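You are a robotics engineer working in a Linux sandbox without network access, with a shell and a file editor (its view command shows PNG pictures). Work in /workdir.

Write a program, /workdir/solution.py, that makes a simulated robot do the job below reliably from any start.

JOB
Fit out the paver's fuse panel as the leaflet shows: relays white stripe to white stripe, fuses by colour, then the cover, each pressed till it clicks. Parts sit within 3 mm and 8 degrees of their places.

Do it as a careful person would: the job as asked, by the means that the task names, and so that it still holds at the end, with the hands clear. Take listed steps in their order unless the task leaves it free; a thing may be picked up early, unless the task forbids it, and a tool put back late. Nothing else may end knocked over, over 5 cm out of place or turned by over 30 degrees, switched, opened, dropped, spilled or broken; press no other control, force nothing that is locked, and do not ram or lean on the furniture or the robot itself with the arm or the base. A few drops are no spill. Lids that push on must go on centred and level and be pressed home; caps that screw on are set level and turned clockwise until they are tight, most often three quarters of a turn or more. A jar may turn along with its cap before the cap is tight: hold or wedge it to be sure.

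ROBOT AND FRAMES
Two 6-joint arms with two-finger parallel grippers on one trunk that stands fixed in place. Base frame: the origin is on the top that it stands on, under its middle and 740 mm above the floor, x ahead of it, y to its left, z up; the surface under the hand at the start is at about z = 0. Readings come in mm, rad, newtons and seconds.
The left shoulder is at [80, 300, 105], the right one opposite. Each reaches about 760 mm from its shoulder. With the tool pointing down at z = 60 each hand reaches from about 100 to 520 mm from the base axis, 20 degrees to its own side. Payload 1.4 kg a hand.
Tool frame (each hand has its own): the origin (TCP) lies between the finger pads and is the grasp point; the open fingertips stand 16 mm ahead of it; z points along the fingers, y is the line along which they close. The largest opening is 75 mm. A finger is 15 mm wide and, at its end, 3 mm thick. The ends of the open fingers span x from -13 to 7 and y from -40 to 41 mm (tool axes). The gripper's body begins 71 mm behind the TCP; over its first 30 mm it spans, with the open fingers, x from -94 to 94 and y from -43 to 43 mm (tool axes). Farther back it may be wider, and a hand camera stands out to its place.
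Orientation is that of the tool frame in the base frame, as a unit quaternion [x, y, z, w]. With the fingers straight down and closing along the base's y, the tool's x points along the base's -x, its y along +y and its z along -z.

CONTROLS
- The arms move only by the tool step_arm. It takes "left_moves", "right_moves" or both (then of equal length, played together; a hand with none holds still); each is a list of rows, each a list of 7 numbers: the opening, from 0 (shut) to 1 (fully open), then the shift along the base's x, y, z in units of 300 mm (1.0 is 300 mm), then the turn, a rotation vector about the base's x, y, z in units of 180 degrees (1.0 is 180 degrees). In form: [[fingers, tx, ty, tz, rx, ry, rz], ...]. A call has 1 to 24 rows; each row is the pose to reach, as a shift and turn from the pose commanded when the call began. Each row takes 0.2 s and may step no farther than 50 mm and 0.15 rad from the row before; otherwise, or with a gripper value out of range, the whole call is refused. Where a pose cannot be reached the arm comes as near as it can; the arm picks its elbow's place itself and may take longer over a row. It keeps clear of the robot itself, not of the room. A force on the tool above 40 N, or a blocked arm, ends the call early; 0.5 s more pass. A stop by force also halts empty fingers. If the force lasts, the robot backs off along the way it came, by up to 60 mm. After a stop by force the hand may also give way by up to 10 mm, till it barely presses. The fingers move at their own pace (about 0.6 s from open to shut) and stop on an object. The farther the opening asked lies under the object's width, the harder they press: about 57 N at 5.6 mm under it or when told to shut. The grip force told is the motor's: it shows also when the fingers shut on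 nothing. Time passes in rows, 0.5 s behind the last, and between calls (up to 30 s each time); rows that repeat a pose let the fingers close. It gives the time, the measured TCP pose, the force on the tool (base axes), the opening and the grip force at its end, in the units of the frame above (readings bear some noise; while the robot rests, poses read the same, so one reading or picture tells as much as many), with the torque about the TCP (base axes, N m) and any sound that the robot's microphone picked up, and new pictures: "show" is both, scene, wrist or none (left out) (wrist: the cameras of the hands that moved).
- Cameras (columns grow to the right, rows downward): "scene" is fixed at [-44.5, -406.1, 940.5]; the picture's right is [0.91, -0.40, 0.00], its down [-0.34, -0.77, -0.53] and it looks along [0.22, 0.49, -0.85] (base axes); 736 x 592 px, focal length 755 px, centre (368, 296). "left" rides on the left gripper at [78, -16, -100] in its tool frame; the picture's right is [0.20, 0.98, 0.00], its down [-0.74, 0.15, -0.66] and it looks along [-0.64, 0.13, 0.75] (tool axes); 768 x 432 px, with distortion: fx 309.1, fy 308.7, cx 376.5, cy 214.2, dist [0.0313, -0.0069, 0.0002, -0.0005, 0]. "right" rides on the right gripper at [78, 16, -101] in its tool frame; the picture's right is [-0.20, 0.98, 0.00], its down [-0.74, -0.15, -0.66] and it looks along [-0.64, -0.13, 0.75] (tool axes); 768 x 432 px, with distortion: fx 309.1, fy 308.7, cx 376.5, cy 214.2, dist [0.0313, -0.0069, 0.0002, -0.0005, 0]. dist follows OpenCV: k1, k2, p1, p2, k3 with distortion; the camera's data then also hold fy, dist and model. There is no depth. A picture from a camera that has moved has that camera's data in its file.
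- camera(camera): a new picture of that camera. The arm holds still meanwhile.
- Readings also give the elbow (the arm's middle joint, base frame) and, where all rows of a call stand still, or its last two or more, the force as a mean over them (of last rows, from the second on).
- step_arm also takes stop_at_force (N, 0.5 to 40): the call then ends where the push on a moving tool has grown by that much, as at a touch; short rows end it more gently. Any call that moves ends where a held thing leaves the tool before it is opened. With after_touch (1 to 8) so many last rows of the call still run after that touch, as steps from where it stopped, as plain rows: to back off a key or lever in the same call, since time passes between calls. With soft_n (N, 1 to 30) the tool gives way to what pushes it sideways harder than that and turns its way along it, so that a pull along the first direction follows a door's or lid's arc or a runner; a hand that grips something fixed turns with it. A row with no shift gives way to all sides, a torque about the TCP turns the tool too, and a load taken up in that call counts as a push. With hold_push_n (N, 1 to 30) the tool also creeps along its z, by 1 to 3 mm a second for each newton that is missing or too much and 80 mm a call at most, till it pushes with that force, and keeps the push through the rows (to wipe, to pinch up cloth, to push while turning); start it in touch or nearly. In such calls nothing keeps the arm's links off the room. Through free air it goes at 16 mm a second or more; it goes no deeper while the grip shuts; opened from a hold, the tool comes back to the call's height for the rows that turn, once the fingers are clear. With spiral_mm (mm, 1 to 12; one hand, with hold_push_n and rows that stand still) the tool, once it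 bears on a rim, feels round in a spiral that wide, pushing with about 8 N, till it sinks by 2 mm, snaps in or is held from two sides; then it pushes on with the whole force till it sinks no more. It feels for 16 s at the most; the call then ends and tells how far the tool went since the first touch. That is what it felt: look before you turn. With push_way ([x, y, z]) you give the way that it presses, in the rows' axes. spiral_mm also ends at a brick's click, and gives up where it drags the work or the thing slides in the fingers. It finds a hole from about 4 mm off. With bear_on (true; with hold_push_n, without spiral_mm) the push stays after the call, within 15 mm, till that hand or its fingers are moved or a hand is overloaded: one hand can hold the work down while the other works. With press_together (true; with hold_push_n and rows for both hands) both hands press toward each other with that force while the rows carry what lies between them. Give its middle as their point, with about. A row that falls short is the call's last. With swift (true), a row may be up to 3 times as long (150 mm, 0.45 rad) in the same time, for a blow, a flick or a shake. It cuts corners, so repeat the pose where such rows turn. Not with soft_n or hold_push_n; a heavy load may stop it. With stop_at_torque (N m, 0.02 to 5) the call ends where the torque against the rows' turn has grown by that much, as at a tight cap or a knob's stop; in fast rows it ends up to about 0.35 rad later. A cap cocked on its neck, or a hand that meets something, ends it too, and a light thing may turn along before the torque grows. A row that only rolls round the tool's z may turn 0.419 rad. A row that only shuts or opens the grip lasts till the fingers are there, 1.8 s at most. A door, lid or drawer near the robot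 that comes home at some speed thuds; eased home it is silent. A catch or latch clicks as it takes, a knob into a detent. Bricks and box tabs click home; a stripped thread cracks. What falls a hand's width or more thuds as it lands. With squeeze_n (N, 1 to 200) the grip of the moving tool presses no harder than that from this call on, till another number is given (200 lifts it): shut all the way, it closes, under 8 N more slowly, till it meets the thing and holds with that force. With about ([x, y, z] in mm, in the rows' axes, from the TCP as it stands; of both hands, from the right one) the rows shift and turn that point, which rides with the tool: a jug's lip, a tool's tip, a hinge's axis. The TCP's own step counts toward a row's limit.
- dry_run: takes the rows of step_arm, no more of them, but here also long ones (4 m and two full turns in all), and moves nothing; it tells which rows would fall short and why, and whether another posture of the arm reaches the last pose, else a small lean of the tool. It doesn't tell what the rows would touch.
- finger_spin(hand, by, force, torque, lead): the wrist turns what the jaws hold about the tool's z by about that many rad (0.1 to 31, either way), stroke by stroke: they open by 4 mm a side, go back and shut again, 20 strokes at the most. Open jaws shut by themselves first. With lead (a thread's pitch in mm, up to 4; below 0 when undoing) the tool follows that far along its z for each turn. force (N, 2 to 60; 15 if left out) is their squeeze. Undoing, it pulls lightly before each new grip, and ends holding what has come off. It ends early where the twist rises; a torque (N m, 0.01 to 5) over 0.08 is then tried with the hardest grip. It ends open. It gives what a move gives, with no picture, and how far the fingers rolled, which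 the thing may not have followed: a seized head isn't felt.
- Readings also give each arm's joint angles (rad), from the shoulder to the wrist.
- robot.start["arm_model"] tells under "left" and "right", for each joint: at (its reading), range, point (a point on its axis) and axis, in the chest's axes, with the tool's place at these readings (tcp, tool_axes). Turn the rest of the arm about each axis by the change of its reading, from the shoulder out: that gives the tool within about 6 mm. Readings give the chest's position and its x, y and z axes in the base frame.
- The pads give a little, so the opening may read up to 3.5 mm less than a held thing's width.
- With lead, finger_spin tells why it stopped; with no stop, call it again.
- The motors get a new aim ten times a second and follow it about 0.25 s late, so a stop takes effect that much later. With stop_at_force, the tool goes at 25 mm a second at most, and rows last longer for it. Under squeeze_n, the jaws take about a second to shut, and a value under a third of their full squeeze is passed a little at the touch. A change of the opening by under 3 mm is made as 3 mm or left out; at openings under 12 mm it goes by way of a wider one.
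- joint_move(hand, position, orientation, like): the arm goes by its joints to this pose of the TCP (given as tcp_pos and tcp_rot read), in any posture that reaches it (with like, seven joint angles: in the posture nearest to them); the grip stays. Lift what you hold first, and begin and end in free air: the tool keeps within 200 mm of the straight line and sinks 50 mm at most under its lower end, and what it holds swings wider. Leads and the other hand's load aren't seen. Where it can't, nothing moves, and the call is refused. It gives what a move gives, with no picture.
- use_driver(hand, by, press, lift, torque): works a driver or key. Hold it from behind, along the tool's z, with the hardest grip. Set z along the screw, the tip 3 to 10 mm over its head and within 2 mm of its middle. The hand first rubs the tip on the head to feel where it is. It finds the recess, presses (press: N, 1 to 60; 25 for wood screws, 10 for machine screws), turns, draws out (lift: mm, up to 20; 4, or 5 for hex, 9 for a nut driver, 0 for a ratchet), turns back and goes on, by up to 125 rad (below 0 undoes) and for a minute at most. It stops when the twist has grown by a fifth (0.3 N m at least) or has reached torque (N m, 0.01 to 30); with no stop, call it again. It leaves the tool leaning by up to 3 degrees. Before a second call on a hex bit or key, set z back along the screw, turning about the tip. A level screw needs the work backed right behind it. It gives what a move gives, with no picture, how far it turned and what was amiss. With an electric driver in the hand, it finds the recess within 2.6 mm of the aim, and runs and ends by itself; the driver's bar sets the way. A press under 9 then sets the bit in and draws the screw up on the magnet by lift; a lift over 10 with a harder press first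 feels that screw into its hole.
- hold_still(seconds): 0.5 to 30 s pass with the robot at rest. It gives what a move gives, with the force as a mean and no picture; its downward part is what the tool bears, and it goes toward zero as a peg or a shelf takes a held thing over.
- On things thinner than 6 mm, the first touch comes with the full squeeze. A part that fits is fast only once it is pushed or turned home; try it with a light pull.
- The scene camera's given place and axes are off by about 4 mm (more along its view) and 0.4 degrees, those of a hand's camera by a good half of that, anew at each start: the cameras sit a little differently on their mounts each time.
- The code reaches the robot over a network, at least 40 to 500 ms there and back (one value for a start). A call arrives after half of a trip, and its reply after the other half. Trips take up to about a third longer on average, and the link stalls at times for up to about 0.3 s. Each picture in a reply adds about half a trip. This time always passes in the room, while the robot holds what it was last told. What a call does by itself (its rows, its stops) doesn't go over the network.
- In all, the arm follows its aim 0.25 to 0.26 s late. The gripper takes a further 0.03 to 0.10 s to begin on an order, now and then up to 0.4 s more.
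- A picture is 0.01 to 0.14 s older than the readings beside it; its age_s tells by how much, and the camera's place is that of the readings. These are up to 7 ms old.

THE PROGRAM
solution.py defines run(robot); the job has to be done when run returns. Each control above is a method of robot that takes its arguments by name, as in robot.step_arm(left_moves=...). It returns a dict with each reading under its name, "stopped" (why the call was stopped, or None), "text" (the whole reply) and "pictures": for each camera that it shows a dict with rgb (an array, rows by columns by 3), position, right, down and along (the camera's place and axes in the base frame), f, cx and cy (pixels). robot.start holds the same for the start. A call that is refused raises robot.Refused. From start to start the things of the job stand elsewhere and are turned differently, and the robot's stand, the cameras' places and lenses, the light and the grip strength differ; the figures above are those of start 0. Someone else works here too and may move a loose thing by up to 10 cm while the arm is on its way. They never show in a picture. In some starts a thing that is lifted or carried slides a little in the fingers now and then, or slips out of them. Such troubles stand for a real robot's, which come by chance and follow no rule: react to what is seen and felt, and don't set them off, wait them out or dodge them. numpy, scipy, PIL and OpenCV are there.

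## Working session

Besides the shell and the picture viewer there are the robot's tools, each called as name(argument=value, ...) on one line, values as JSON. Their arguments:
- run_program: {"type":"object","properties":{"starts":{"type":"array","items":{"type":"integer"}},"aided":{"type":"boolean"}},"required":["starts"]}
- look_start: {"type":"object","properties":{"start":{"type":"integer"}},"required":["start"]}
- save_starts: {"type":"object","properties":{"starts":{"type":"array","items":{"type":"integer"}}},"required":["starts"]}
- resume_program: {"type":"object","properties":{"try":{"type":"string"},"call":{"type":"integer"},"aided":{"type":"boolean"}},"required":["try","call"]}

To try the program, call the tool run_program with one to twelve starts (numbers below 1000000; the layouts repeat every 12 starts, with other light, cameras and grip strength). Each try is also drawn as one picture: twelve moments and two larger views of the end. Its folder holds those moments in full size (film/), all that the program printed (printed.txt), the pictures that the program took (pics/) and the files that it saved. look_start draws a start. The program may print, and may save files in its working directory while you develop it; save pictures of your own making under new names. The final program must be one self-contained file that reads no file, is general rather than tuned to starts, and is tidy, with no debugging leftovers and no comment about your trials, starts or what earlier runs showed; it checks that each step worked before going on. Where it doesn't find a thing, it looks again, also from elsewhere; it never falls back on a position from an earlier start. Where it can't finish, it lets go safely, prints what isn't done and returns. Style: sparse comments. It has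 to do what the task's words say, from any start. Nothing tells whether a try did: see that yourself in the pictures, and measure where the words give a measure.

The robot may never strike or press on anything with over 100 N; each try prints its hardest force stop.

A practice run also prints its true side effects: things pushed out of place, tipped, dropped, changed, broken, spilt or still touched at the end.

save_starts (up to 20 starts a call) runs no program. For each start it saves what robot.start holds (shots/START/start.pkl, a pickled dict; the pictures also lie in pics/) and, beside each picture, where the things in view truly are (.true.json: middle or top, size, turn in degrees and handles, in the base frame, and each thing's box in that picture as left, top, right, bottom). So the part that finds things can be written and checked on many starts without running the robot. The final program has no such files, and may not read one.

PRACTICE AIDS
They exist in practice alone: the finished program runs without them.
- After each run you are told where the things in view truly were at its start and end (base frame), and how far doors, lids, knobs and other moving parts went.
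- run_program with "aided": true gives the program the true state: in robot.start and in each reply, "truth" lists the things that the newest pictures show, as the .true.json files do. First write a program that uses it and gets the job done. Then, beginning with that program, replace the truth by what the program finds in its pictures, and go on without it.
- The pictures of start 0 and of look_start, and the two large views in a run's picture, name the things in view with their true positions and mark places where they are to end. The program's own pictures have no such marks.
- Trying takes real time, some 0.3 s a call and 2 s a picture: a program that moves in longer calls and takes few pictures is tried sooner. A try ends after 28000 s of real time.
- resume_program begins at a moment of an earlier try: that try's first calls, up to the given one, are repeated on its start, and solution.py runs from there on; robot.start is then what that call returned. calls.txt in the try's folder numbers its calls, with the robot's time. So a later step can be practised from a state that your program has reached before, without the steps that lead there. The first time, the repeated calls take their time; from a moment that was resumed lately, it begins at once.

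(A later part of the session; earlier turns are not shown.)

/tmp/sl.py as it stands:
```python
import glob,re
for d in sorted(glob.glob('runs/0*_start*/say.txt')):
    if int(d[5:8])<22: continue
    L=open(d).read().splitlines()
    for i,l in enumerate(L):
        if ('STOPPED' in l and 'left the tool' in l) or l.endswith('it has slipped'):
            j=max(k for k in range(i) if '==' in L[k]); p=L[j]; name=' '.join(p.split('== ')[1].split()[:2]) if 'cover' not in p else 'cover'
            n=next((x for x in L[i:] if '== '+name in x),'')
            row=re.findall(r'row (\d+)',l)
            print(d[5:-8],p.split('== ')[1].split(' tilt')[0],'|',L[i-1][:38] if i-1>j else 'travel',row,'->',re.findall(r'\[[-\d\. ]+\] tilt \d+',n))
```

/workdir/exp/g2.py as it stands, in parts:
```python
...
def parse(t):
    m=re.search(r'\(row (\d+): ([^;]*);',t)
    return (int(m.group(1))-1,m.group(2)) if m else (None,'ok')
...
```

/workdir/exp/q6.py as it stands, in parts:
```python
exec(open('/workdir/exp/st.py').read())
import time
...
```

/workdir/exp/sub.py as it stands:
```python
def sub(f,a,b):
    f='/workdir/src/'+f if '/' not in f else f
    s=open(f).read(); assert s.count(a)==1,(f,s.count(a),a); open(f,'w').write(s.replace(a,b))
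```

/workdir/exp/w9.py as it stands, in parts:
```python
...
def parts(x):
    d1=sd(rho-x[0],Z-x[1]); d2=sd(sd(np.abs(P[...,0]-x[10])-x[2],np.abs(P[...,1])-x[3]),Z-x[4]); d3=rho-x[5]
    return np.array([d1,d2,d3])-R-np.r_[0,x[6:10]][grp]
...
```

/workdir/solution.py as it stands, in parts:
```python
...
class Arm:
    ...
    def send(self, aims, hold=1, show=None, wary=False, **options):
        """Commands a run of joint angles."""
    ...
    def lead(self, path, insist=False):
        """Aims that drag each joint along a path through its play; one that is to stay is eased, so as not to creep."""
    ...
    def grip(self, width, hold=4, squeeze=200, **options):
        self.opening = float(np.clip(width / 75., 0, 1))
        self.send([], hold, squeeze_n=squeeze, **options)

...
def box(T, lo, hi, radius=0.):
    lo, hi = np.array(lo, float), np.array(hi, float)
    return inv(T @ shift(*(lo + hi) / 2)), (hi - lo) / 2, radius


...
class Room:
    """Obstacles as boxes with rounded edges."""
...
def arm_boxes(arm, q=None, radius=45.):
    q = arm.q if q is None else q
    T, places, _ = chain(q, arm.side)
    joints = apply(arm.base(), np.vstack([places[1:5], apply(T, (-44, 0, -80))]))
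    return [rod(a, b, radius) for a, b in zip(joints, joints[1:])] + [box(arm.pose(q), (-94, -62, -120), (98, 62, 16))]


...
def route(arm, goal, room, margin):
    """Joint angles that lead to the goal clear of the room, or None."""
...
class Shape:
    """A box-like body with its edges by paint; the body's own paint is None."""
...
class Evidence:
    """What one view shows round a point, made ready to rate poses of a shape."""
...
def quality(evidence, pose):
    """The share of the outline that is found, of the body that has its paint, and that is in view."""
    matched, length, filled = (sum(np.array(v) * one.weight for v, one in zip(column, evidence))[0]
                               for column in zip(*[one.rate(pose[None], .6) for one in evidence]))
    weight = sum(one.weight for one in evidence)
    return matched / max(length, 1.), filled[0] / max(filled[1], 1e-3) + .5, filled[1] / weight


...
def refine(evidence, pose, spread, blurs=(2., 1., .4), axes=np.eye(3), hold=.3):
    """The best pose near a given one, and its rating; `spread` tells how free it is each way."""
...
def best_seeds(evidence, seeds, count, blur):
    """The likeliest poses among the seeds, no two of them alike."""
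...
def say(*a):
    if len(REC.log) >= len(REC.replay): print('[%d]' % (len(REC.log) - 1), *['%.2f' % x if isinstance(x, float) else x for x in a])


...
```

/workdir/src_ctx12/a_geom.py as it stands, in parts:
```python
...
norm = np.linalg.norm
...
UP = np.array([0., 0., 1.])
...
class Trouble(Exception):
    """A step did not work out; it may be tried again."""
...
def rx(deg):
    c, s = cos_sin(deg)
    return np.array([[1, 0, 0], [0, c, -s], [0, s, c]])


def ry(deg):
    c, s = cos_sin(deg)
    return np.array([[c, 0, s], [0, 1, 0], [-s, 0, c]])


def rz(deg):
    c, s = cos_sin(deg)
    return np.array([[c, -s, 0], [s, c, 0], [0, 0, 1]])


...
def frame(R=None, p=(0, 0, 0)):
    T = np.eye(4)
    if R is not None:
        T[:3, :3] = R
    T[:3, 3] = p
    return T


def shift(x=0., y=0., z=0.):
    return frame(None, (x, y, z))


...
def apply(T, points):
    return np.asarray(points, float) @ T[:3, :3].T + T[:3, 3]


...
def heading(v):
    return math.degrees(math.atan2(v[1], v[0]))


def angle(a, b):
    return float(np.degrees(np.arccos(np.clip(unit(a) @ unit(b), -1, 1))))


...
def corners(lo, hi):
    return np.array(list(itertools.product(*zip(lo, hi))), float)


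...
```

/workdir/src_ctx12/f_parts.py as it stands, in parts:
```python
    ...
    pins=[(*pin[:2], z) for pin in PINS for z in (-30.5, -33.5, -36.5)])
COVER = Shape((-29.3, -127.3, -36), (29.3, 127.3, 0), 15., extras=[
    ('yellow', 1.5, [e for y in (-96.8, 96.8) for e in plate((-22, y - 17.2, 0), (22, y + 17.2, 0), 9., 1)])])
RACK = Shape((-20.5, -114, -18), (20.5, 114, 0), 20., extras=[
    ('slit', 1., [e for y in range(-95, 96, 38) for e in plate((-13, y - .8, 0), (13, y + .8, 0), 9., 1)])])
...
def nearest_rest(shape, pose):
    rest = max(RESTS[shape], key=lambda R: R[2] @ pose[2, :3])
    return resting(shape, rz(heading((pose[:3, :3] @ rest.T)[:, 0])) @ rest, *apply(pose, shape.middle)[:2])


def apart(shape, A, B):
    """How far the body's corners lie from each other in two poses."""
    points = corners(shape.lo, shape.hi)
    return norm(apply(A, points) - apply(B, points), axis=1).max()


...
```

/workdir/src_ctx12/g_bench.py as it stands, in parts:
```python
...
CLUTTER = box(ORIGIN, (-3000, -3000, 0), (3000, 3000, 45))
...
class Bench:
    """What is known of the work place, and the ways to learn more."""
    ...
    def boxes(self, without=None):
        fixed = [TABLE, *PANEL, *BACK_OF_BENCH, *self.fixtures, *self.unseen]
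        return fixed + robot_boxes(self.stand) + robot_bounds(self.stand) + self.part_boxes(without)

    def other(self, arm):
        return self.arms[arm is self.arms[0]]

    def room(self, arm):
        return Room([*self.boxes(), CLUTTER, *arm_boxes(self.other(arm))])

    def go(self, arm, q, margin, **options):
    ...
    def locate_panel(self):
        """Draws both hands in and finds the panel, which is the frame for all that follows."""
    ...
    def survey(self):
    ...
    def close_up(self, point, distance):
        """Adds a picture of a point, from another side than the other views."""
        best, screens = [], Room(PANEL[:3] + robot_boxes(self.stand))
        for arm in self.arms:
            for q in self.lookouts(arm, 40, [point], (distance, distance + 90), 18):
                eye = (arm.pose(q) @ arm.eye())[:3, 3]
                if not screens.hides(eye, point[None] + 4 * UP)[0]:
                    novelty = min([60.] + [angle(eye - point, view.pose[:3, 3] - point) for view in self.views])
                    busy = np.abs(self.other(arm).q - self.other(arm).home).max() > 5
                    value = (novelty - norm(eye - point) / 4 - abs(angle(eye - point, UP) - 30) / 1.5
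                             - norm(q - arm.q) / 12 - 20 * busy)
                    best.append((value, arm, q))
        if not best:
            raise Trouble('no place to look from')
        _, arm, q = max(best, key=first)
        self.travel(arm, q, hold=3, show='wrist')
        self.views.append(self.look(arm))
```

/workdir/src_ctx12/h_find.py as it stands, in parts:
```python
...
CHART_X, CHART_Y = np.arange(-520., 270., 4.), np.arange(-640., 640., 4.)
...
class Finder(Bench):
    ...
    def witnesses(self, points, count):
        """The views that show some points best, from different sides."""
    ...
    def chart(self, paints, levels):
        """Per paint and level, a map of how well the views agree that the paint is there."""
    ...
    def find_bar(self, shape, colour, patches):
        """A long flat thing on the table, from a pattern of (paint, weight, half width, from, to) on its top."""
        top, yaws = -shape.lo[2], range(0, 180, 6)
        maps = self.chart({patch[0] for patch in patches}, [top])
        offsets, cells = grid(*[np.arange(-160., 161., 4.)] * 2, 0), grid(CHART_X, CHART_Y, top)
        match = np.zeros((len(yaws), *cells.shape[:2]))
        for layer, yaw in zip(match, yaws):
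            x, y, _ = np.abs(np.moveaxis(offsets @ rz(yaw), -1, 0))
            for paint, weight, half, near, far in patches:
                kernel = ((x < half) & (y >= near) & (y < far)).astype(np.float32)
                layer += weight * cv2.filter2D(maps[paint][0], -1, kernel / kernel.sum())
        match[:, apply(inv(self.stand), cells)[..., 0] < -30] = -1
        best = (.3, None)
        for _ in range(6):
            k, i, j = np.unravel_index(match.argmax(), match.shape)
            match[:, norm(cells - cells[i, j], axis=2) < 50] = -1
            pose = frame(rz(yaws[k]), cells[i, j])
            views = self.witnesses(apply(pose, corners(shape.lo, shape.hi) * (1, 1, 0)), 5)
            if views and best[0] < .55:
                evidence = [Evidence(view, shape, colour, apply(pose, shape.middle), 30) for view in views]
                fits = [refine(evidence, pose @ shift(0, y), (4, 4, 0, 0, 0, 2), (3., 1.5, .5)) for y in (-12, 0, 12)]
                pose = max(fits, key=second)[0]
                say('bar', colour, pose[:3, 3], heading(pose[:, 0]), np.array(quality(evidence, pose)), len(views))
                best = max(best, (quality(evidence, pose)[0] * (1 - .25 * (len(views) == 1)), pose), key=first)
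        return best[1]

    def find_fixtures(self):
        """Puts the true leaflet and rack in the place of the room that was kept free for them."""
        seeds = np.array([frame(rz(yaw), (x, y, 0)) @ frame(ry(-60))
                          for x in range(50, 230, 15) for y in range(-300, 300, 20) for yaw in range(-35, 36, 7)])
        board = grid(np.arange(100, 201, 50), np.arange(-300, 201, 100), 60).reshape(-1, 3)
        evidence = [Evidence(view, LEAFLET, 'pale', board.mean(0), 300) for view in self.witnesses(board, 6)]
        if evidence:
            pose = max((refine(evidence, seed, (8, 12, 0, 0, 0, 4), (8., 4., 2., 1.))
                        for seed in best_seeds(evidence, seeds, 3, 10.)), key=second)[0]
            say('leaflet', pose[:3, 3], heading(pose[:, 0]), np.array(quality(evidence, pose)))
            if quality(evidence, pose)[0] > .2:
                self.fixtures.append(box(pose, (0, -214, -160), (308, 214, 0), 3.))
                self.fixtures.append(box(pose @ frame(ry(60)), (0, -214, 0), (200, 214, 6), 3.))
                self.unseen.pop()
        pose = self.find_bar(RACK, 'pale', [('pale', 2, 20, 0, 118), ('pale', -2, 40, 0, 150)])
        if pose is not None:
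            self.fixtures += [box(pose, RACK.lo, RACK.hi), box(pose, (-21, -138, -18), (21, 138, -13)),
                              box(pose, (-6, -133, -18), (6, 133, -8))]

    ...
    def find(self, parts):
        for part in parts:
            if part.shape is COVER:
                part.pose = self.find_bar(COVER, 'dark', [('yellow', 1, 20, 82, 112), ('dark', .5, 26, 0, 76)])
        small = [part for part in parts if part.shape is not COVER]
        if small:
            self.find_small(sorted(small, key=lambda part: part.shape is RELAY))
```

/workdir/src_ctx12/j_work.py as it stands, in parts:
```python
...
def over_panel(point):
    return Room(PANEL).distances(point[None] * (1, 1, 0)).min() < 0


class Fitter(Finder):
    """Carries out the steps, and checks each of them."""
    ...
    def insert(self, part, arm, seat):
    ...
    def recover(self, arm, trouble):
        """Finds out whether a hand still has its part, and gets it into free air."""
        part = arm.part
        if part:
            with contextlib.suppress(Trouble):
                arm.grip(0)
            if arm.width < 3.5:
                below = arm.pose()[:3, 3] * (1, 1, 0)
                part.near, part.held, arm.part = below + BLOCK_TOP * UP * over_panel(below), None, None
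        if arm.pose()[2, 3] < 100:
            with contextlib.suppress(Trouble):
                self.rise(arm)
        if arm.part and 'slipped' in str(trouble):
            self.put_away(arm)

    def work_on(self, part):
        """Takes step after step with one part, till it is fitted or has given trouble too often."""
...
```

```bash
cd /workdir; cat src/e_fit.py
```

```text
# ---------------------------------------------------------------- shapes in pictures

def ramp(value, none, full):
    return np.clip((value - none) / (full - none), 0, 1)


def paint_masks(view, window=np.s_[:, :]):
    """For each paint, a function that tells how much each pixel looks like it."""
    def tints(rgb):
        r, g, b = np.moveaxis(np.log(rgb.astype(np.float32) + 4), -1, 0)
        return r - g, b - g, g, .55 * r + .28 * g - .83 * b, .83 * r - 1.38 * g + .55 * b

    _, _, light, warm, off = tints(view.rgb[::6, ::6])
    wood = (warm > .12) & (warm < .6) & (np.abs(off + .03) < .1) & (light > 3.9)
    usual = (4.75, .28, -.03)
    if wood.sum() > 200:
        wood &= warm > np.percentile(warm[wood], 80) - .12
        usual = [np.median(tint[wood]) for tint in (light, warm, off)]
    red, blue, light, warm, off = tints(cv2.GaussianBlur(view.rgb[window], (0, 0), .8))
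    light, warm, off = light - usual[0], warm - usual[1], off - usual[2]
    neutral = ramp(warm, -.08, -.18) * ramp(np.abs(off), .16, .1) * ramp(blue, .36, .26)
    return dict(
        red=lambda: ramp(red, .5, .7) * ramp(blue, -.55, -.38),
        orange=lambda: ramp(red, .36, .48) * ramp(blue, -.45, -.62),
        yellow=lambda: ramp(blue, -.52, -.72) * ramp(np.abs(red - .14), .26, .16),
        green=lambda: ramp(red, -.18, -.38) * ramp(blue, 0, -.16),
        blue=lambda: ramp(blue, .34, .5),
        brown=lambda: ramp(off, .045, .1) * ramp(off, .42, .3) * ramp(warm, .7, .45),
        grey=lambda: neutral * ramp(light, -.95, -.65),
        brass=lambda: ramp(warm + .3 * np.maximum(light, 0), .13, .27) * ramp(np.abs(off + .12), .22, .15),
        steel=lambda: ramp(warm, -.02, -.14) * ramp(np.abs(off), .2, .12) * ramp(blue, .36, .26),
        pale=lambda: ramp(warm, -.02, -.12) * ramp(np.abs(off), .16, .1) * ramp(light, -.05, .2),
        dark=lambda: ramp(warm, -.05, -.15) * ramp(np.abs(off), .2, .12) * ramp(light, .35, 0),
        ink=lambda: light,
        slit=lambda: -light)


def outline(points, front, back, pace):
    """The edges round a face as (from, to, its normal, the next face's normal), cut into short runs."""
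    points = np.array(points, float)
    if np.cross(points[1] - points[0], points[2] - points[1]) @ front < 0:
        points = points[::-1]
    edges = []
    for a, b in zip(points, np.roll(points, -1, 0)):
        stops = np.linspace(a, b, math.ceil(norm(b - a) / pace) + 1)
        beyond = unit(np.cross(b - a, front)) if back is None else back
        edges += [(c, d, front, beyond) for c, d in zip(stops, stops[1:])]
    return edges


def face(lo, hi, axis, level):
    points = corners(np.delete(lo, axis), np.delete(hi, axis))[[0, 1, 3, 2]]
    return np.insert(points, axis, level, axis=1)


def solid(lo, hi, pace):
    faces = [(face(lo, hi, k, end[k]), way * np.eye(3)[k]) for k in range(3) for way, end in ((-1, lo), (1, hi))]
    return [e for points, normal in faces for e in outline(points, normal, None, pace) if tuple(e[2]) > tuple(e[3])]


def plate(lo, hi, pace, sides=2):
    """A rectangle that shows from both sides, or is printed on a top face."""
    axis = int(np.argmin(np.subtract(hi, lo)))
    return outline(face(lo, hi, axis, lo[axis]), np.eye(3)[axis], np.eye(3)[axis] * (1 - sides), pace)


class Shape:
    """A box-like body with its edges by paint; the body's own paint is None."""

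    def __init__(self, lo, hi, pace, extras=(), bottom=None, pins=()):
        pieces = [(None, 1., solid(lo, hi, pace)), *extras]
        self.lo, self.hi = np.array(lo, float), np.array(hi, float)
        self.middle, self.half = (self.lo + self.hi) / 2, (self.hi - self.lo) / 2
        self.bottom = lo[2] if bottom is None else bottom
        self.pins = np.array(pins, float)
        self.paints = [paint for paint, _, _ in pieces]
        self.ends = np.cumsum([0] + [len(edges) for _, _, edges in pieces])
        self.weight = np.concatenate([np.full(len(edges), weight) for _, weight, edges in pieces])
        self.a, self.b, self.front, self.back = map(np.array, zip(*[e for _, _, edges in pieces for e in edges]))
        shares = np.vstack([corners((-.7,) * 3, (.7,) * 3), .6 * np.eye(3), -.6 * np.eye(3)])
        self.inside = self.middle + self.half * shares
        self.radius = norm(self.a - self.middle, axis=1).max()
        self.foot = np.array([lo[0], lo[1], self.bottom])
        rim = [edge[0] for edge in solid(self.foot, hi, 3 * pace)]
        self.hull = np.unique([*rim, *corners(self.foot, hi)], axis=0)


class Evidence:
    """What one view shows round a point, made ready to rate poses of a shape."""

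    def __init__(self, view, shape, colour, point, slack=15.):
        self.view, self.shape = view, shape
        self.scale = view.f[0] / max(norm(point - view.pose[:3, 3]), 60.)
        self.weight = min(self.scale, 1.6)
        reach = shape.radius + slack
        pixels = view.project(point + corners((-reach, -reach, -min(reach, 45)), (reach, reach, min(reach, 45))))
        self.corner = np.clip(pixels.min(0), 0, view.size - 16).astype(int)
        far = np.clip(pixels.max(0), self.corner + 16, view.size).astype(int)
        window = np.s_[self.corner[1]:far[1], self.corner[0]:far[0]]
        self.clear = (view.blind[window] == 0).astype(np.float32)
        masks = paint_masks(view, window)
        self.masks = [masks[paint or colour]().astype(np.float32) for paint in shape.paints]
        image = cv2.GaussianBlur(view.rgb[window].astype(np.float32), (0, 0), .8)
        gx, gy = (cv2.Sobel(image, -1, 1 - k, k) / 8 for k in (0, 1))
        doubled = np.dstack([(gx * gx - gy * gy).sum(2), 2 * (gx * gy).sum(2)])
        peak = cv2.dilate(norm(doubled, axis=2), np.ones((5, 5))) + (2 + .025 * image.mean(2)) ** 2
        self.edges = doubled * (self.clear / peak)[..., None]
        self.fields = {}

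    def field(self, blur):
        """Per paint: edge directions and the slope of its mask, softened to reach about `blur` mm."""
        if blur not in self.fields:
            sigma = max(blur * self.scale, .5)
            gain = math.hypot(sigma, 1.) * self.clear[..., None]
            edges = cv2.GaussianBlur(self.edges, (0, 0), sigma)
            soft = [cv2.GaussianBlur(mask, (0, 0), sigma) for mask in self.masks]
            self.fields[blur] = [np.dstack([edges, cv2.Sobel(m, -1, 1, 0) * .3, cv2.Sobel(m, -1, 0, 1) * .3]) * gain
                                 for m in soft], np.dstack([(soft[0] - .5) * self.clear, self.clear])
        return self.fields[blur]

    def rate(self, poses, blur):
        """For each pose: outline matched and outline in view (mm), and how the body's inside agrees."""
        shape, view, (fields, body) = self.shape, self.view, self.field(blur)
        R, p = poses[:, :3, :3], poses[:, None, :3, 3]
        eye = (view.pose[:3, 3] - p) @ R
        middles = (shape.a + shape.b) / 2
        sight = unit(eye - middles)
        facing = np.array([(sight * normal).sum(-1) for normal in (shape.front, shape.back)])
        front, back = facing > 0
        distinct = np.where(front & back, ramp(facing.min(0) * shape.half.min(), .3, 1.2), 1)
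        a, b, inside = (points @ R.transpose(0, 2, 1) + p for points in (shape.a, shape.b, shape.inside))
        shown = front | back
        extra = np.s_[:, shape.ends[1]:]
        shown[extra] &= ~pierces(eye - shape.middle, middles[None][extra] - shape.middle, shape.half - .3)
        a, b = view.project(a), view.project(b)
        at, way = (a + b) / 2 - self.corner, unit(b - a)
        seen = np.hstack([view.sample(at[:, i:j], field) for field, i, j in zip(fields, shape.ends, shape.ends[1:])])
        x, y = way[..., 0], way[..., 1]
        match = (seen[..., 0] * (y * y - x * x) - seen[..., 1] * 2 * x * y
                 + .6 * (seen[..., 2] * y - seen[..., 3] * x) * (1. * front - back))
        length = norm(np.cross(shape.b - shape.a, sight), axis=-1) * shown * distinct * shape.weight
        filled = view.sample(view.project(inside) - self.corner, body)
        return (length * match).sum(1), (length * view.sample(at, self.clear)).sum(1), filled.mean(1)

    def pinned(self, poses):
        """For each pose, how well the pins that would show have their paint."""
        shape, view, size = self.shape, self.view, 2 * round(2 * self.scale) + 1
        if not len(shape.pins):
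            return 0.
        mask = cv2.GaussianBlur(cv2.dilate(self.masks[1], np.ones((size, size))), (0, 0), max(.7 * self.scale, .5))
        R, p = poses[:, :3, :3], poses[:, None, :3, 3]
        hidden = pierces((view.pose[:3, 3] - p) @ R - shape.middle, shape.pins[None] - shape.middle, shape.half - .3)
        pixels = view.project(shape.pins @ R.transpose(0, 2, 1) + p) - self.corner
        return (~hidden * view.sample(pixels, (mask - .35) * self.clear)).sum(1)


def rating(evidence, poses, blur):
    total = np.zeros(len(poses))
    for part in np.array_split(np.arange(len(poses)), len(poses) // 400 + 1):
        for one in evidence:
            matched, _, filled = one.rate(poses[part], blur)
            total[part] += one.weight * (matched + (2 + min(blur, 2.)) * min(one.shape.radius, 40.) * filled[:, 0])
    return total


def verdict(evidence, poses):
    """A rating that tells which way round a body is."""
    poses = np.array(poses)
    return rating(evidence, poses, .7) + sum(8 * one.weight * one.pinned(poses) for one in evidence)


def quality(evidence, pose):
    """The share of the outline that is found, of the body that has its paint, and that is in view."""
    matched, length, filled = (sum(np.array(v) * one.weight for v, one in zip(column, evidence))[0]
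                               for column in zip(*[one.rate(pose[None], .6) for one in evidence]))
    weight = sum(one.weight for one in evidence)
    return matched / max(length, 1.), filled[0] / max(filled[1], 1e-3) + .5, filled[1] / weight


def varied(pose, pivot, axes, steps):
    """The pose shifted (mm) and turned (degrees) about one of its points by each step."""
    turns = Rotation.from_rotvec(np.radians(steps[:, 3:]) @ axes.T).as_matrix()
    out = np.tile(np.eye(4), (len(steps), 1, 1))
    out[:, :3, :3] = turns @ pose[:3, :3]
    out[:, :3, 3] = apply(pose, pivot) + steps[:, :3] @ axes.T - out[:, :3, :3] @ pivot
    return out


def refine(evidence, pose, spread, blurs=(2., 1., .4), axes=np.eye(3), hold=.3):
    """The best pose near a given one, and its rating; `spread` tells how free it is each way."""
    rng, pivot, spread = np.random.default_rng(0), evidence[0].shape.middle, np.array(spread, float)
    count = 14 * np.count_nonzero(spread)
    weights = np.log(count // 4 + .5) - np.log(np.arange(count // 4) + 1)
    weights /= weights.sum()
    mean, cover = np.zeros(6), np.eye(6)
    for blur in blurs:
        for _ in range(5):
            draws = rng.normal(size=(count // 2, 6)) @ np.linalg.cholesky(cover).T
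            draws = np.vstack([draws, -draws])
            tried = (mean + draws) * (spread > 0)
            rates = rating(evidence, varied(pose, pivot, axes, tried * spread), blur) - hold * (tried ** 2).sum(1)
            best = draws[np.argsort(-rates)[:len(weights)]] * (spread > 0)
            mean, cover = mean + weights @ best, .25 * cover + .8 * best.T * weights @ best + 1e-6 * np.eye(6)
    pose = varied(pose, pivot, axes, mean[None] * spread)
    return pose[0], rating(evidence, pose, blurs[-1])[0]


def best_seeds(evidence, seeds, count, blur):
    """The likeliest poses among the seeds, no two of them alike."""
    shape, chosen = evidence[0].shape, []
    seeds = seeds[np.argsort(-rating(evidence, seeds, blur))]
    while len(seeds) and len(chosen) < count:
        chosen.append(seeds[0])
        apart = (seeds - seeds[0])[:, :3] @ np.c_[corners(shape.lo, shape.hi), np.ones(8)].T
        seeds = seeds[norm(apart, axis=1).max(1) > 12]
    return chosen
```

```bash
cd /workdir; sed -i 's/j=max(k for k in range(i) if .==. in L\[k\]); /j=max([k for k in range(i) if "==" in L[k]]+[-1])\n            if j<0: continue\n            /' /tmp/sl.py; python /tmp/sl.py
```

```text
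025_start121 brown relay take left 6.32 [-245.   15.   23.] | [209] gripped 27.60 27.80 ['6'] -> ['[-243.    4.   24.] tilt 15']
025_start129 orange fuse take right 5.61 [ -78. -110.   22.] | [389] gripped 29.80 28.60 [] -> ['[-117.   68.   17.] tilt 0']
027_start134 orange fuse take left 0.20 [-114. -156.   46.] | [465] measure orange fuse 29.20 lean 9 [] -> ['[-48. 224.  18.] tilt 15']
028_start164 yellow fuse pivot right 0.55 [  46. -100.   54.] | [455]   pivoted [-0.31  2.13  2.74  0. ['1'] -> ['[101. -95.  38.] tilt 11']
029_start164 green fuse take left 6.33 [-69. -97.  23.] | [669] gripped 33.00 34.40 ['3'] -> ['[-106.    4.   20.] tilt 5']
033_start191 cover set_down left 1.73 [-139.  101.   35.] | travel ['18'] -> ['[-100.  141.   32.] tilt 0']
```

```bash
cd /workdir; for s in 168 172 173 174; do echo "-- $s"; cut -c1-170 runs/030_start$s/printed.txt; done; tail -70 runs/030_start172/calls.txt | awk '{printf "%s:%s:%s ",$1,$2,$4}'; ls runs/030_start172/pics/*.png | sed 's/.*\///' | sort -n | tail -16 | tr '\n' ' '
```

```text
-- 168
brown relay: it will not go in
brown relay: it will not go in
brown relay: the left arm stopped: stopped in row 7 (left hand): the held thing left the tool; the commanded pose is now the measured one
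The panel is fitted out.
-- 172
brown relay: the left arm stopped: out of reach
brown relay: the left arm would come too near the robot
green fuse: the left arm stopped: out of reach
red fuse: the fingers missed it
cover: the left arm stopped: stopped in row 7 (left hand): the held thing left the tool; the commanded pose is now the measured one
The panel is fitted out.
-- 173
grey relay: the right arm stopped: stopped in row 8 (right hand): the held thing left the tool; the commanded pose is now the measured one
The panel is fitted out.
-- 174
blue fuse: the left arm stopped: stopped in row 4 (left hand): the held thing left the tool; the commanded pose is now the measured one
The panel is fitted out.
990:1602.6:step_arm 991:1604.5:step_arm 992:1605.4:dry_run 993:1609.4:step_arm 994:1610.2:dry_run 995:1614.6:step_arm 996:1616.0:dry_run 997:1621.5:step_arm 998:1621.6:dry_run 999:1623.6:step_arm 1000:1624.9:dry_run 1001:1628.1:step_arm 1002:1628.6:dry_run 1003:1634.1:step_arm 1004:1634.2:dry_run 1005:1635.3:step_arm 1006:1636.1:joint_move 1007:1636.9:step_arm 1008:1638.8:step_arm 1009:1639.8:step_arm 1010:1641.0:step_arm 1011:1642.1:step_arm 1012:1643.1:step_arm 1013:1644.4:step_arm 1014:1645.4:step_arm 1015:1647.4:step_arm 1016:1649.7:step_arm 1017:1650.8:dry_run 1018:1653.3:step_arm 1019:1654.7:step_arm 1020:1656.2:joint_move 1021:1656.4:dry_run 1022:1659.2:step_arm 1023:1660.0:dry_run 1024:1664.1:step_arm 1025:1665.5:dry_run 1026:1669.7:step_arm 1027:1670.5:joint_move 1028:1671.3:step_arm 1029:1673.1:step_arm 1030:1674.2:step_arm 1031:1675.4:step_arm 1032:1676.5:step_arm 1033:1677.7:step_arm 1034:1678.7:step_arm 1035:1680.7:step_arm 1036:1683.0:step_arm 1037:1684.3:dry_run 1038:1689.2:step_arm 1039:1690.0:joint_move 1040:1690.8:step_arm 1041:1692.6:step_arm 1042:1693.7:step_arm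 1043:1694.7:step_arm 1044:1695.9:step_arm 1045:1696.9:step_arm 1046:1698.0:step_arm 1047:1699.0:step_arm 1048:1700.3:step_arm 1049:1701.3:step_arm 1050:1702.8:step_arm 1051:1704.2:step_arm 1052:1705.7:step_arm 1053:1707.1:step_arm 1054:1708.7:step_arm 1055:1710.5:step_arm 1056:1710.7:dry_run 1057:1716.2:step_arm 1058:1716.3:dry_run 1059:1718.2:step_arm 1021_left.png 1029_left.png 1033_left.png 1036_left.png 1055_left.png 1057_left.png 1062_left.png 1064_left.png 1070_left.png 1079_left.png 1085_left.png 1087_left.png 1091_left.png 1099_left.png 1103_left.png 1110_left.png 
```

```bash
cd /workdir; export OMP_NUM_THREADS=1 OPENBLAS_NUM_THREADS=1; python - <<'E'
import sys; sys.path.insert(0,'/workdir/exp')
from sub import sub
sub('src/h_find.py', '''        """A long flat thing on the table, from a pattern of (paint, weight, half width, from, to) on its top."""''',
 '''        """The merit and pose of a long thing on the table, from the (paint, weight, half width, from, to) on it."""''')
sub('src/h_find.py', '''key=first)
        return best[1]

    def find_fixtures''', '''key=first)
        return best

    def find_askew(self, near):
        """The same for a cover that has fallen onto something, from the two labels on its top."""
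        levels, labels, best = np.arange(30., 115., 7.), [], (0., None)
        for z, layer in zip(levels, self.chart({'yellow'}, levels)['yellow']):
            layer = cv2.blur(layer, (9, 9))
            i, j = np.nonzero((layer > .35) & (layer == cv2.dilate(layer, np.ones((15, 15)))))
            labels += [point for point in np.c_[CHART_X[i], CHART_Y[j], np.full(len(i), z)] if norm(point - near) < 260]
        seeds = np.array([frame(rz(heading(a - b) - 90) @ rx(90 - angle(a - b, UP)) @ ry(roll), (a + b) / 2)
                          for a, b in itertools.combinations(labels, 2) if abs(norm(a - b) - 2 * LABEL_Y) < 12
                          for roll in range(-45, 46, 15)])
        views = self.witnesses(near + corners((-60, -60, 65), (60, 60, 65)), 5)
        if len(seeds) and len(views) > 1:
            evidence = [Evidence(view, COVER, 'dark', near + 30 * UP, 150) for view in views]
            for seed in best_seeds(evidence, seeds, 4, 4.):
                pose, _ = refine(evidence, seed, (3, 3, 3, 1.5, 6, 1.5), (3., 1.5, .7, .4), seed[:3, :3])
                say('askew', pose[:3, 3], pose[:3, 2], np.array(quality(evidence, pose)), len(views), len(seeds))
                if apart(COVER, pose, nearest_rest(COVER, pose)) > 4:
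                    best = max(best, (.95 * quality(evidence, pose)[0], pose), key=first)
        return best

    def find_fixtures''')
sub('src/h_find.py', '''        pose = self.find_bar(RACK,''', '''        _, pose = self.find_bar(RACK,''')
sub('src/h_find.py', '''                part.pose = self.find_bar(COVER, 'dark', [('yellow', 1, 20, 82, 112), ('dark', .5, 26, 0, 76)])
''', '''                fits = [self.find_bar(COVER, 'dark', [('yellow', 1, 20, 82, 112), ('dark', .5, 26, 0, 76)])]
                fits += [] if part.near is None else [self.find_askew(part.near)]
                part.pose = max(fits, key=first)[1]
''')
sub('src/f_parts.py', '''COVER = Shape(''', '''LABEL_Y = 96.8
COVER = Shape(''')
sub('src/f_parts.py', "for y in (-96.8, 96.8)", "for y in (-LABEL_Y, LABEL_Y)")
sub('src/g_bench.py', '''        return Room([*self.boxes(), CLUTTER, *arm_boxes(self.other(arm))])
''', '''        lost = [box(shift(*part.near[:2]), (-110, -110, 0), (110, 110, 100)) for part in self.parts
                if part.shape is COVER and part.pose is None and part.held is None and part.near is not None]
        return Room([*self.boxes(), CLUTTER, *lost, *arm_boxes(self.other(arm))])
''')
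sub('src/j_work.py', "        if arm.pose()[2, 3] < 100:\n", "        if arm.pose()[2, 3] < (130 if part and part.shape is COVER else 100):\n")
E
cat > exp/o7.py <<'E'
TIME_LIMIT = 3200.
_go = Bench.go


def go(self, arm, q, margin, **options):
    part = arm.part
    if not hasattr(self, 'to_drop') and self.parts:
        self.drop_rng = np.random.default_rng(int(self.robot.start['pictures']['scene']['rgb'].sum()))
        self.to_drop = DROPS(self.parts, self.drop_rng)
    if part and part in self.to_drop and over_panel(arm.pose(q)[:3, 3]) and not over_panel(arm.pose()[:3, 3]):
        path = route(arm, q, self.room(arm), margin)
        if path:
            self.to_drop.remove(part)
            far = self.drop_rng.uniform(0, 190 if part.shape is COVER else 70)
            k = next(k for k, p in enumerate(path) if norm((arm.pose(p) - arm.pose(q))[:2, 3]) <= far)
            arm.send(arm.lead(path[:k + 1]), wary=True, hold=0)
            say('DROP', part.name, apply(arm.pose() @ part.held, part.shape.middle).round(), (arm.pose() @ part.held)[:3, 1])
            with contextlib.suppress(Trouble):
                arm.grip(min(arm.width + 16, 75))
            arm.send([], 2, 'both')
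            raise Trouble('dropped on purpose')
    return _go(self, arm, q, margin, **options)


Bench.go = go
DROPS = lambda parts, rng: [parts[-1], parts[rng.integers(3)], *(parts[k] for k in rng.choice(np.arange(3, 9), 2, False))]
E
cat > exp/o8.py <<'E'
TIME_LIMIT = 900.
DROPS = lambda parts, rng: [parts[-1]] * 2


def cover_only(self):
    self.locate_panel()
    self.survey()
    self.find_fixtures()
    self.find(self.parts)
    for _ in range(3):
        self.work_on(self.parts[-1])


Fitter.do_job = cover_only
E
python build.py dev exp/o7.py exp/o8.py; python -c "import ast;ast.parse(open('solution.py').read())"; grep -n "def frame\|def shift\|def heading\|def angle\|def corners\|def rx\|def ry" -A4 src/a_geom.py | head -60
```

```text
2330 lines
42:def rx(deg):
43-    c, s = cos_sin(deg)
44-    return np.array([[1, 0, 0], [0, c, -s], [0, s, c]])
45-
46-
47:def ry(deg):
48-    c, s = cos_sin(deg)
49-    return np.array([[c, 0, s], [0, 1, 0], [-s, 0, c]])
50-
51-
--
61:def frame(R=None, p=(0, 0, 0)):
62-    T = np.eye(4)
63-    if R is not None:
64-        T[:3, :3] = R
65-    T[:3, 3] = p
--
69:def shift(x=0., y=0., z=0.):
70-    return frame(None, (x, y, z))
71-
72-
73-def raised(T, height):
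--
99:def heading(v):
100-    return math.degrees(math.atan2(v[1], v[0]))
101-
102-
103:def angle(a, b):
104-    return float(np.degrees(np.arccos(np.clip(unit(a) @ unit(b), -1, 1))))
105-
106-
107-def tool(p, yaw=0., pitch=0., roll=0.):
--
116:def corners(lo, hi):
117-    return np.array(list(itertools.product(*zip(lo, hi))), float)
118-
119-
120-# ---------------------------------------------------------------- pictures
```

run_program(starts=[120,121,123,125,127,129,130,128], aided=true)

```text
start 120: the program ran to its end; ended at 350 s after 156 calls; force stops 0; side effects: none; picture: runs/034_start120/film.png
truly, at the start (base frame, mm): orange fuse middle [333.0, -101.0, 4.0], turned 75.0 degrees; yellow fuse middle [88.0, 98.0, 4.0], turned 103.0 degrees; green fuse middle [171.0, 84.0, 4.0], turned 107.0 degrees; blue fuse middle [198.0, -138.0, 22.0], turned 61.0 degrees; green fuse middle [81.0, 10.0, 4.0], turned -13.0 degrees; red fuse middle [124.0, -186.0, 4.0], turned 117.0 degrees; grey relay middle [232.0, 326.0, 14.0], turned -12.0 degrees; brown relay middle [219.0, 159.0, 14.0], turned 79.0 degrees; grey relay middle [135.0, 174.0, 14.0], turned 84.0 degrees; fuse panel cover middle [240.0, 436.0, 18.0], turned 8.0 degrees; terminals box middle [665.0, -330.0, 30.0], turned -95.0 degrees; fuse panel leaflet middle [534.0, -21.0, 133.0], turned -96.0 degrees; contact cleaner can middle [665.0, 650.0, 99.0], turned -70.0 degrees
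truly, at the end (base frame, mm): orange fuse middle [333.0, -101.0, 4.0], turned 75.0 degrees; yellow fuse middle [88.0, 98.0, 4.0], turned 103.0 degrees; green fuse middle [171.0, 84.0, 4.0], turned 107.0 degrees; blue fuse middle [198.0, -138.0, 22.0], turned 61.0 degrees; green fuse middle [81.0, 10.0, 4.0], turned -13.0 degrees; red fuse middle [124.0, -186.0, 4.0], turned 117.0 degrees; grey relay middle [232.0, 326.0, 14.0], turned -12.0 degrees; brown relay middle [219.0, 159.0, 14.0], turned 79.0 degrees; grey relay middle [135.0, 174.0, 14.0], turned 84.0 degrees; fuse panel cover middle [330.0, 150.0, 46.0], turned 90.0 degrees
Not fitted: grey relay, brown relay, grey relay, orange fuse, yellow fuse, green fuse, blue fuse, green fuse, red fuse

calls 157 pics 42 cpu 58

start 121: the program ran to its end; ended at 1042 s after 460 calls; force stops 0; side effects: none; picture: runs/034_start121/film.png
truly, at the start (base frame, mm): orange fuse middle [383.0, -180.0, 4.0], turned -166.0 degrees; yellow fuse middle [142.0, -49.0, 4.0], turned -50.0 degrees; green fuse middle [256.0, -83.0, 4.0], turned -177.0 degrees; blue fuse middle [314.0, -337.0, 4.0], turned -130.0 degrees; green fuse middle [147.0, -157.0, 4.0], turned 161.0 degrees; red fuse middle [176.0, -267.0, 4.0], turned 89.0 degrees; grey relay middle [183.0, 190.0, 14.0], turned -57.0 degrees; brown relay middle [77.0, 54.0, 14.0], turned 61.0 degrees; grey relay middle [187.0, 57.0, 14.0], turned -147.0 degrees; fuse panel cover middle [387.0, 391.0, 18.0], turned 58.0 degrees; terminals box middle [665.0, -430.0, 30.0], turned -95.0 degrees; fuse panel leaflet middle [578.0, 20.0, 133.0], turned -84.0 degrees; contact cleaner can middle [665.0, 550.0, 99.0], turned -70.0 degrees
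truly, at the end (base frame, mm): orange fuse middle [383.0, -180.0, 4.0], turned -166.0 degrees; yellow fuse middle [142.0, -49.0, 4.0], turned -50.0 degrees; red fuse middle [176.0, -267.0, 4.0], turned 89.0 degrees; grey relay middle [183.0, 190.0, 14.0], turned -57.0 degrees; brown relay middle [77.0, 54.0, 14.0], turned 61.0 degrees; grey relay middle [187.0, 57.0, 14.0], turned -147.0 degrees; fuse panel cover middle [407.0, 61.0, 24.0], turned -89.0 degrees
Not fitted: grey relay, brown relay, grey relay, orange fuse, yellow fuse, green fuse, blue fuse, green fuse, red fuse, cover

calls 461 pics 124 cpu 173

start 123: the program ran to its end; ended at 943 s after 395 calls; force stops 0; side effects: none; picture: runs/034_start123/film.png
truly, at the start (base frame, mm): orange fuse middle [134.0, 233.0, 4.0], turned 19.0 degrees; yellow fuse middle [211.0, 270.0, 4.0], turned -102.0 degrees; green fuse middle [272.0, 122.0, 4.0], turned 47.0 degrees; blue fuse middle [87.0, 165.0, 4.0], turned -175.0 degrees; green fuse middle [216.0, 25.0, 4.0], turned -143.0 degrees; red fuse middle [296.0, -35.0, 4.0], turned -105.0 degrees; grey relay middle [346.0, 442.0, 14.0], turned 118.0 degrees; brown relay middle [294.0, 322.0, 14.0], turned 5.0 degrees; grey relay middle [416.0, 317.0, 14.0], turned 38.0 degrees; fuse panel cover middle [631.0, 313.0, 18.0], turned -46.0 degrees; terminals box middle [308.0, -421.0, 30.0], turned -140.0 degrees; fuse panel leaflet middle [571.0, -21.0, 133.0], turned -134.0 degrees
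truly, at the end (base frame, mm): 
Not fitted: grey relay, brown relay, grey relay, orange fuse, yellow fuse, green fuse, blue fuse, green fuse, red fuse, cover

calls 396 pics 106 cpu 157

start 125: the program ran to its end; ended at 498 s after 206 calls; force stops 0; side effects: none; picture: runs/034_start125/film.png
truly, at the start (base frame, mm): yellow fuse middle [324.0, -338.0, 4.0], turned -103.0 degrees; green fuse middle [387.0, -363.0, 4.0], turned 179.0 degrees; blue fuse middle [570.0, -290.0, 4.0], turned 74.0 degrees; green fuse middle [443.0, -458.0, 4.0], turned 29.0 degrees; red fuse middle [541.0, -355.0, 4.0], turned 41.0 degrees; grey relay middle [172.0, -49.0, 14.0], turned 13.0 degrees; brown relay middle [331.0, -226.0, 14.0], turned 128.0 degrees; grey relay middle [214.0, -178.0, 14.0], turned -76.0 degrees; fuse panel cover middle [293.0, 143.0, 18.0], turned -28.0 degrees; contact cleaner can middle [293.0, 435.0, 99.0], turned -25.0 degrees; fuse panel leaflet middle [605.0, -63.0, 133.0], turned -49.0 degrees
truly, at the end (base frame, mm): orange fuse middle [271.0, -392.0, 4.0], turned -41.0 degrees; yellow fuse middle [324.0, -338.0, 4.0], turned -103.0 degrees; green fuse middle [387.0, -363.0, 4.0], turned 179.0 degrees; green fuse middle [443.0, -458.0, 4.0], turned 29.0 degrees; red fuse middle [541.0, -355.0, 4.0], turned 41.0 degrees; grey relay middle [172.0, -49.0, 14.0], turned 13.0 degrees; brown relay middle [331.0, -226.0, 14.0], turned 128.0 degrees; grey relay middle [214.0, -178.0, 14.0], turned -76.0 degrees; fuse panel cover middle [410.0, -156.0, 46.0], turned -45.0 degrees
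Not fitted: grey relay, brown relay, grey relay, orange fuse, yellow fuse, green fuse, blue fuse, green fuse, red fuse

calls 207 pics 54 cpu 93

start 127: the program ran to its end; ended at 935 s after 394 calls; force stops 0; side effects: none; picture: runs/034_start127/film.png
truly, at the start (base frame, mm): orange fuse middle [336.0, -168.0, 4.0], turned -81.0 degrees; yellow fuse middle [261.0, -44.0, 8.0], turned 156.0 degrees; green fuse middle [97.0, 3.0, 4.0], turned 55.0 degrees; green fuse middle [138.0, -109.0, 4.0], turned -12.0 degrees; grey relay middle [151.0, 182.0, 14.0], turned -132.0 degrees; brown relay middle [133.0, 80.0, 14.0], turned 147.0 degrees; grey relay middle [214.0, 141.0, 14.0], turned 139.0 degrees; fuse panel cover middle [322.0, 383.0, 18.0], turned -50.0 degrees; fuse panel leaflet middle [551.0, 57.0, 133.0], turned -91.0 degrees; terminals box middle [665.0, -430.0, 30.0], turned -95.0 degrees; contact cleaner can middle [665.0, 550.0, 99.0], turned -70.0 degrees
truly, at the end (base frame, mm): orange fuse middle [336.0, -168.0, 4.0], turned -81.0 degrees; yellow fuse middle [261.0, -44.0, 8.0], turned 156.0 degrees; green fuse middle [97.0, 3.0, 4.0], turned 55.0 degrees; blue fuse middle [222.0, -275.0, 5.0], turned -80.0 degrees; green fuse middle [138.0, -109.0, 4.0], turned -12.0 degrees; red fuse middle [287.0, -222.0, 4.0], turned 173.0 degrees; grey relay middle [151.0, 182.0, 14.0], turned -132.0 degrees; brown relay middle [133.0, 80.0, 14.0], turned 147.0 degrees; grey relay middle [214.0, 141.0, 14.0], turned 139.0 degrees; fuse panel cover middle [410.0, 65.0, 24.0], turned 85.0 degrees
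Not fitted: grey relay, brown relay, grey relay, orange fuse, yellow fuse, green fuse, blue fuse, green fuse, red fuse, cover

calls 395 pics 120 cpu 169

start 129: the program ran to its end; ended at 965 s after 366 calls; force stops 0; side effects: none; picture: runs/034_start129/film.png
truly, at the start (base frame, mm): orange fuse middle [258.0, -118.0, 10.0], turned 94.0 degrees; yellow fuse middle [130.0, -11.0, 4.0], turned -96.0 degrees; green fuse middle [68.0, -72.0, 4.0], turned -78.0 degrees; blue fuse middle [244.0, -361.0, 4.0], turned -54.0 degrees; green fuse middle [83.0, -107.0, 4.0], turned 48.0 degrees; red fuse middle [325.0, -270.0, 4.0], turned 43.0 degrees; grey relay middle [267.0, 222.0, 14.0], turned -76.0 degrees; brown relay middle [223.0, 53.0, 14.0], turned 148.0 degrees; grey relay middle [222.0, 156.0, 14.0], turned 133.0 degrees; fuse panel cover middle [455.0, 311.0, 18.0], turned 87.0 degrees; fuse panel leaflet middle [526.0, -85.0, 133.0], turned -87.0 degrees; terminals box middle [665.0, -480.0, 30.0], turned -95.0 degrees; contact cleaner can middle [665.0, 500.0, 99.0], turned -70.0 degrees
truly, at the end (base frame, mm): yellow fuse middle [130.0, -11.0, 4.0], turned -96.0 degrees; green fuse middle [68.0, -72.0, 4.0], turned -78.0 degrees; blue fuse middle [244.0, -361.0, 4.0], turned -54.0 degrees; green fuse middle [83.0, -107.0, 4.0], turned 48.0 degrees; red fuse middle [325.0, -270.0, 4.0], turned 43.0 degrees; grey relay middle [267.0, 222.0, 14.0], turned -76.0 degrees; brown relay middle [223.0, 53.0, 14.0], turned 148.0 degrees; grey relay middle [222.0, 156.0, 14.0], turned 133.0 degrees; fuse panel cover middle [420.0, 15.0, 34.0], turned 93.0 degrees
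Not fitted: grey relay, brown relay, grey relay, orange fuse, yellow fuse, green fuse, blue fuse, green fuse, red fuse, cover

calls 367 pics 111 cpu 171

start 130: the program ran to its end; ended at 959 s after 370 calls; force stops 0; side effects: none; picture: runs/034_start130/film.png
truly, at the start (base frame, mm): orange fuse middle [114.0, -182.0, 4.0], turned 173.0 degrees; yellow fuse middle [254.0, -164.0, 4.0], turned -180.0 degrees; green fuse middle [158.0, -60.0, 4.0], turned -25.0 degrees; blue fuse middle [223.0, -404.0, 4.0], turned -156.0 degrees; green fuse middle [24.0, -154.0, 4.0], turned -149.0 degrees; red fuse middle [302.0, -275.0, 4.0], turned -166.0 degrees; grey relay middle [81.0, -45.0, 14.0], turned 126.0 degrees; brown relay middle [220.0, -38.0, 14.0], turned -125.0 degrees; grey relay middle [229.0, 28.0, 14.0], turned -33.0 degrees; fuse panel cover middle [399.0, 270.0, 18.0], turned 176.0 degrees; fuse panel leaflet middle [562.0, -131.0, 133.0], turned -96.0 degrees; contact cleaner can middle [665.0, 450.0, 99.0], turned -70.0 degrees; terminals box middle [665.0, -530.0, 30.0], turned -95.0 degrees
truly, at the end (base frame, mm): orange fuse middle [114.0, -182.0, 4.0], turned 173.0 degrees; yellow fuse middle [254.0, -164.0, 4.0], turned -180.0 degrees; green fuse middle [82.0, -90.0, 4.0], turned -4.0 degrees; blue fuse middle [223.0, -404.0, 4.0], turned -156.0 degrees; green fuse middle [24.0, -154.0, 4.0], turned -149.0 degrees; red fuse middle [302.0, -275.0, 4.0], turned -166.0 degrees; grey relay middle [81.0, -45.0, 14.0], turned 126.0 degrees; brown relay middle [253.0, -37.0, 14.0], turned -84.0 degrees; fuse panel cover middle [400.0, 375.0, 18.0], turned -62.0 degrees
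Not fitted: grey relay, brown relay, grey relay, orange fuse, yellow fuse, green fuse, blue fuse, green fuse, red fuse, cover

calls 371 pics 87 cpu 187

start 128: the program ran to its end; ended at 984 s after 441 calls; force stops 0; side effects: none; picture: runs/034_start128/film.png
truly, at the start (base frame, mm): orange fuse middle [145.0, -91.0, 4.0], turned 70.0 degrees; yellow fuse middle [149.0, 60.0, 4.0], turned -170.0 degrees; green fuse middle [261.0, -51.0, 9.0], turned 136.0 degrees; blue fuse middle [317.0, -184.0, 4.0], turned -155.0 degrees; green fuse middle [258.0, -115.0, 4.0], turned -172.0 degrees; red fuse middle [133.0, -171.0, 4.0], turned 46.0 degrees; grey relay middle [232.0, 192.0, 14.0], turned -99.0 degrees; brown relay middle [215.0, 104.0, 14.0], turned -92.0 degrees; grey relay middle [150.0, 207.0, 14.0], turned 37.0 degrees; fuse panel cover middle [241.0, 354.0, 18.0], turned 143.0 degrees; fuse panel leaflet middle [541.0, 17.0, 133.0], turned -93.0 degrees; terminals box middle [665.0, -430.0, 30.0], turned -95.0 degrees; contact cleaner can middle [665.0, 550.0, 99.0], turned -70.0 degrees
truly, at the end (base frame, mm): orange fuse middle [145.0, -91.0, 4.0], turned 70.0 degrees; yellow fuse middle [149.0, 60.0, 4.0], turned -170.0 degrees; green fuse middle [261.0, -51.0, 9.0], turned 136.0 degrees; blue fuse middle [317.0, -184.0, 4.0], turned -155.0 degrees; green fuse middle [258.0, -115.0, 4.0], turned -172.0 degrees; red fuse middle [133.0, -171.0, 4.0], turned 46.0 degrees; grey relay middle [232.0, 192.0, 14.0], turned -99.0 degrees; brown relay middle [215.0, 104.0, 14.0], turned -92.0 degrees; grey relay middle [150.0, 207.0, 14.0], turned 37.0 degrees; fuse panel cover middle [352.0, 67.0, 54.0], turned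 95.0 degrees
Not fitted: grey relay, brown relay, grey relay, orange fuse, yellow fuse, green fuse, blue fuse, green fuse, red fuse, cover

calls 442 pics 119 cpu 176
```

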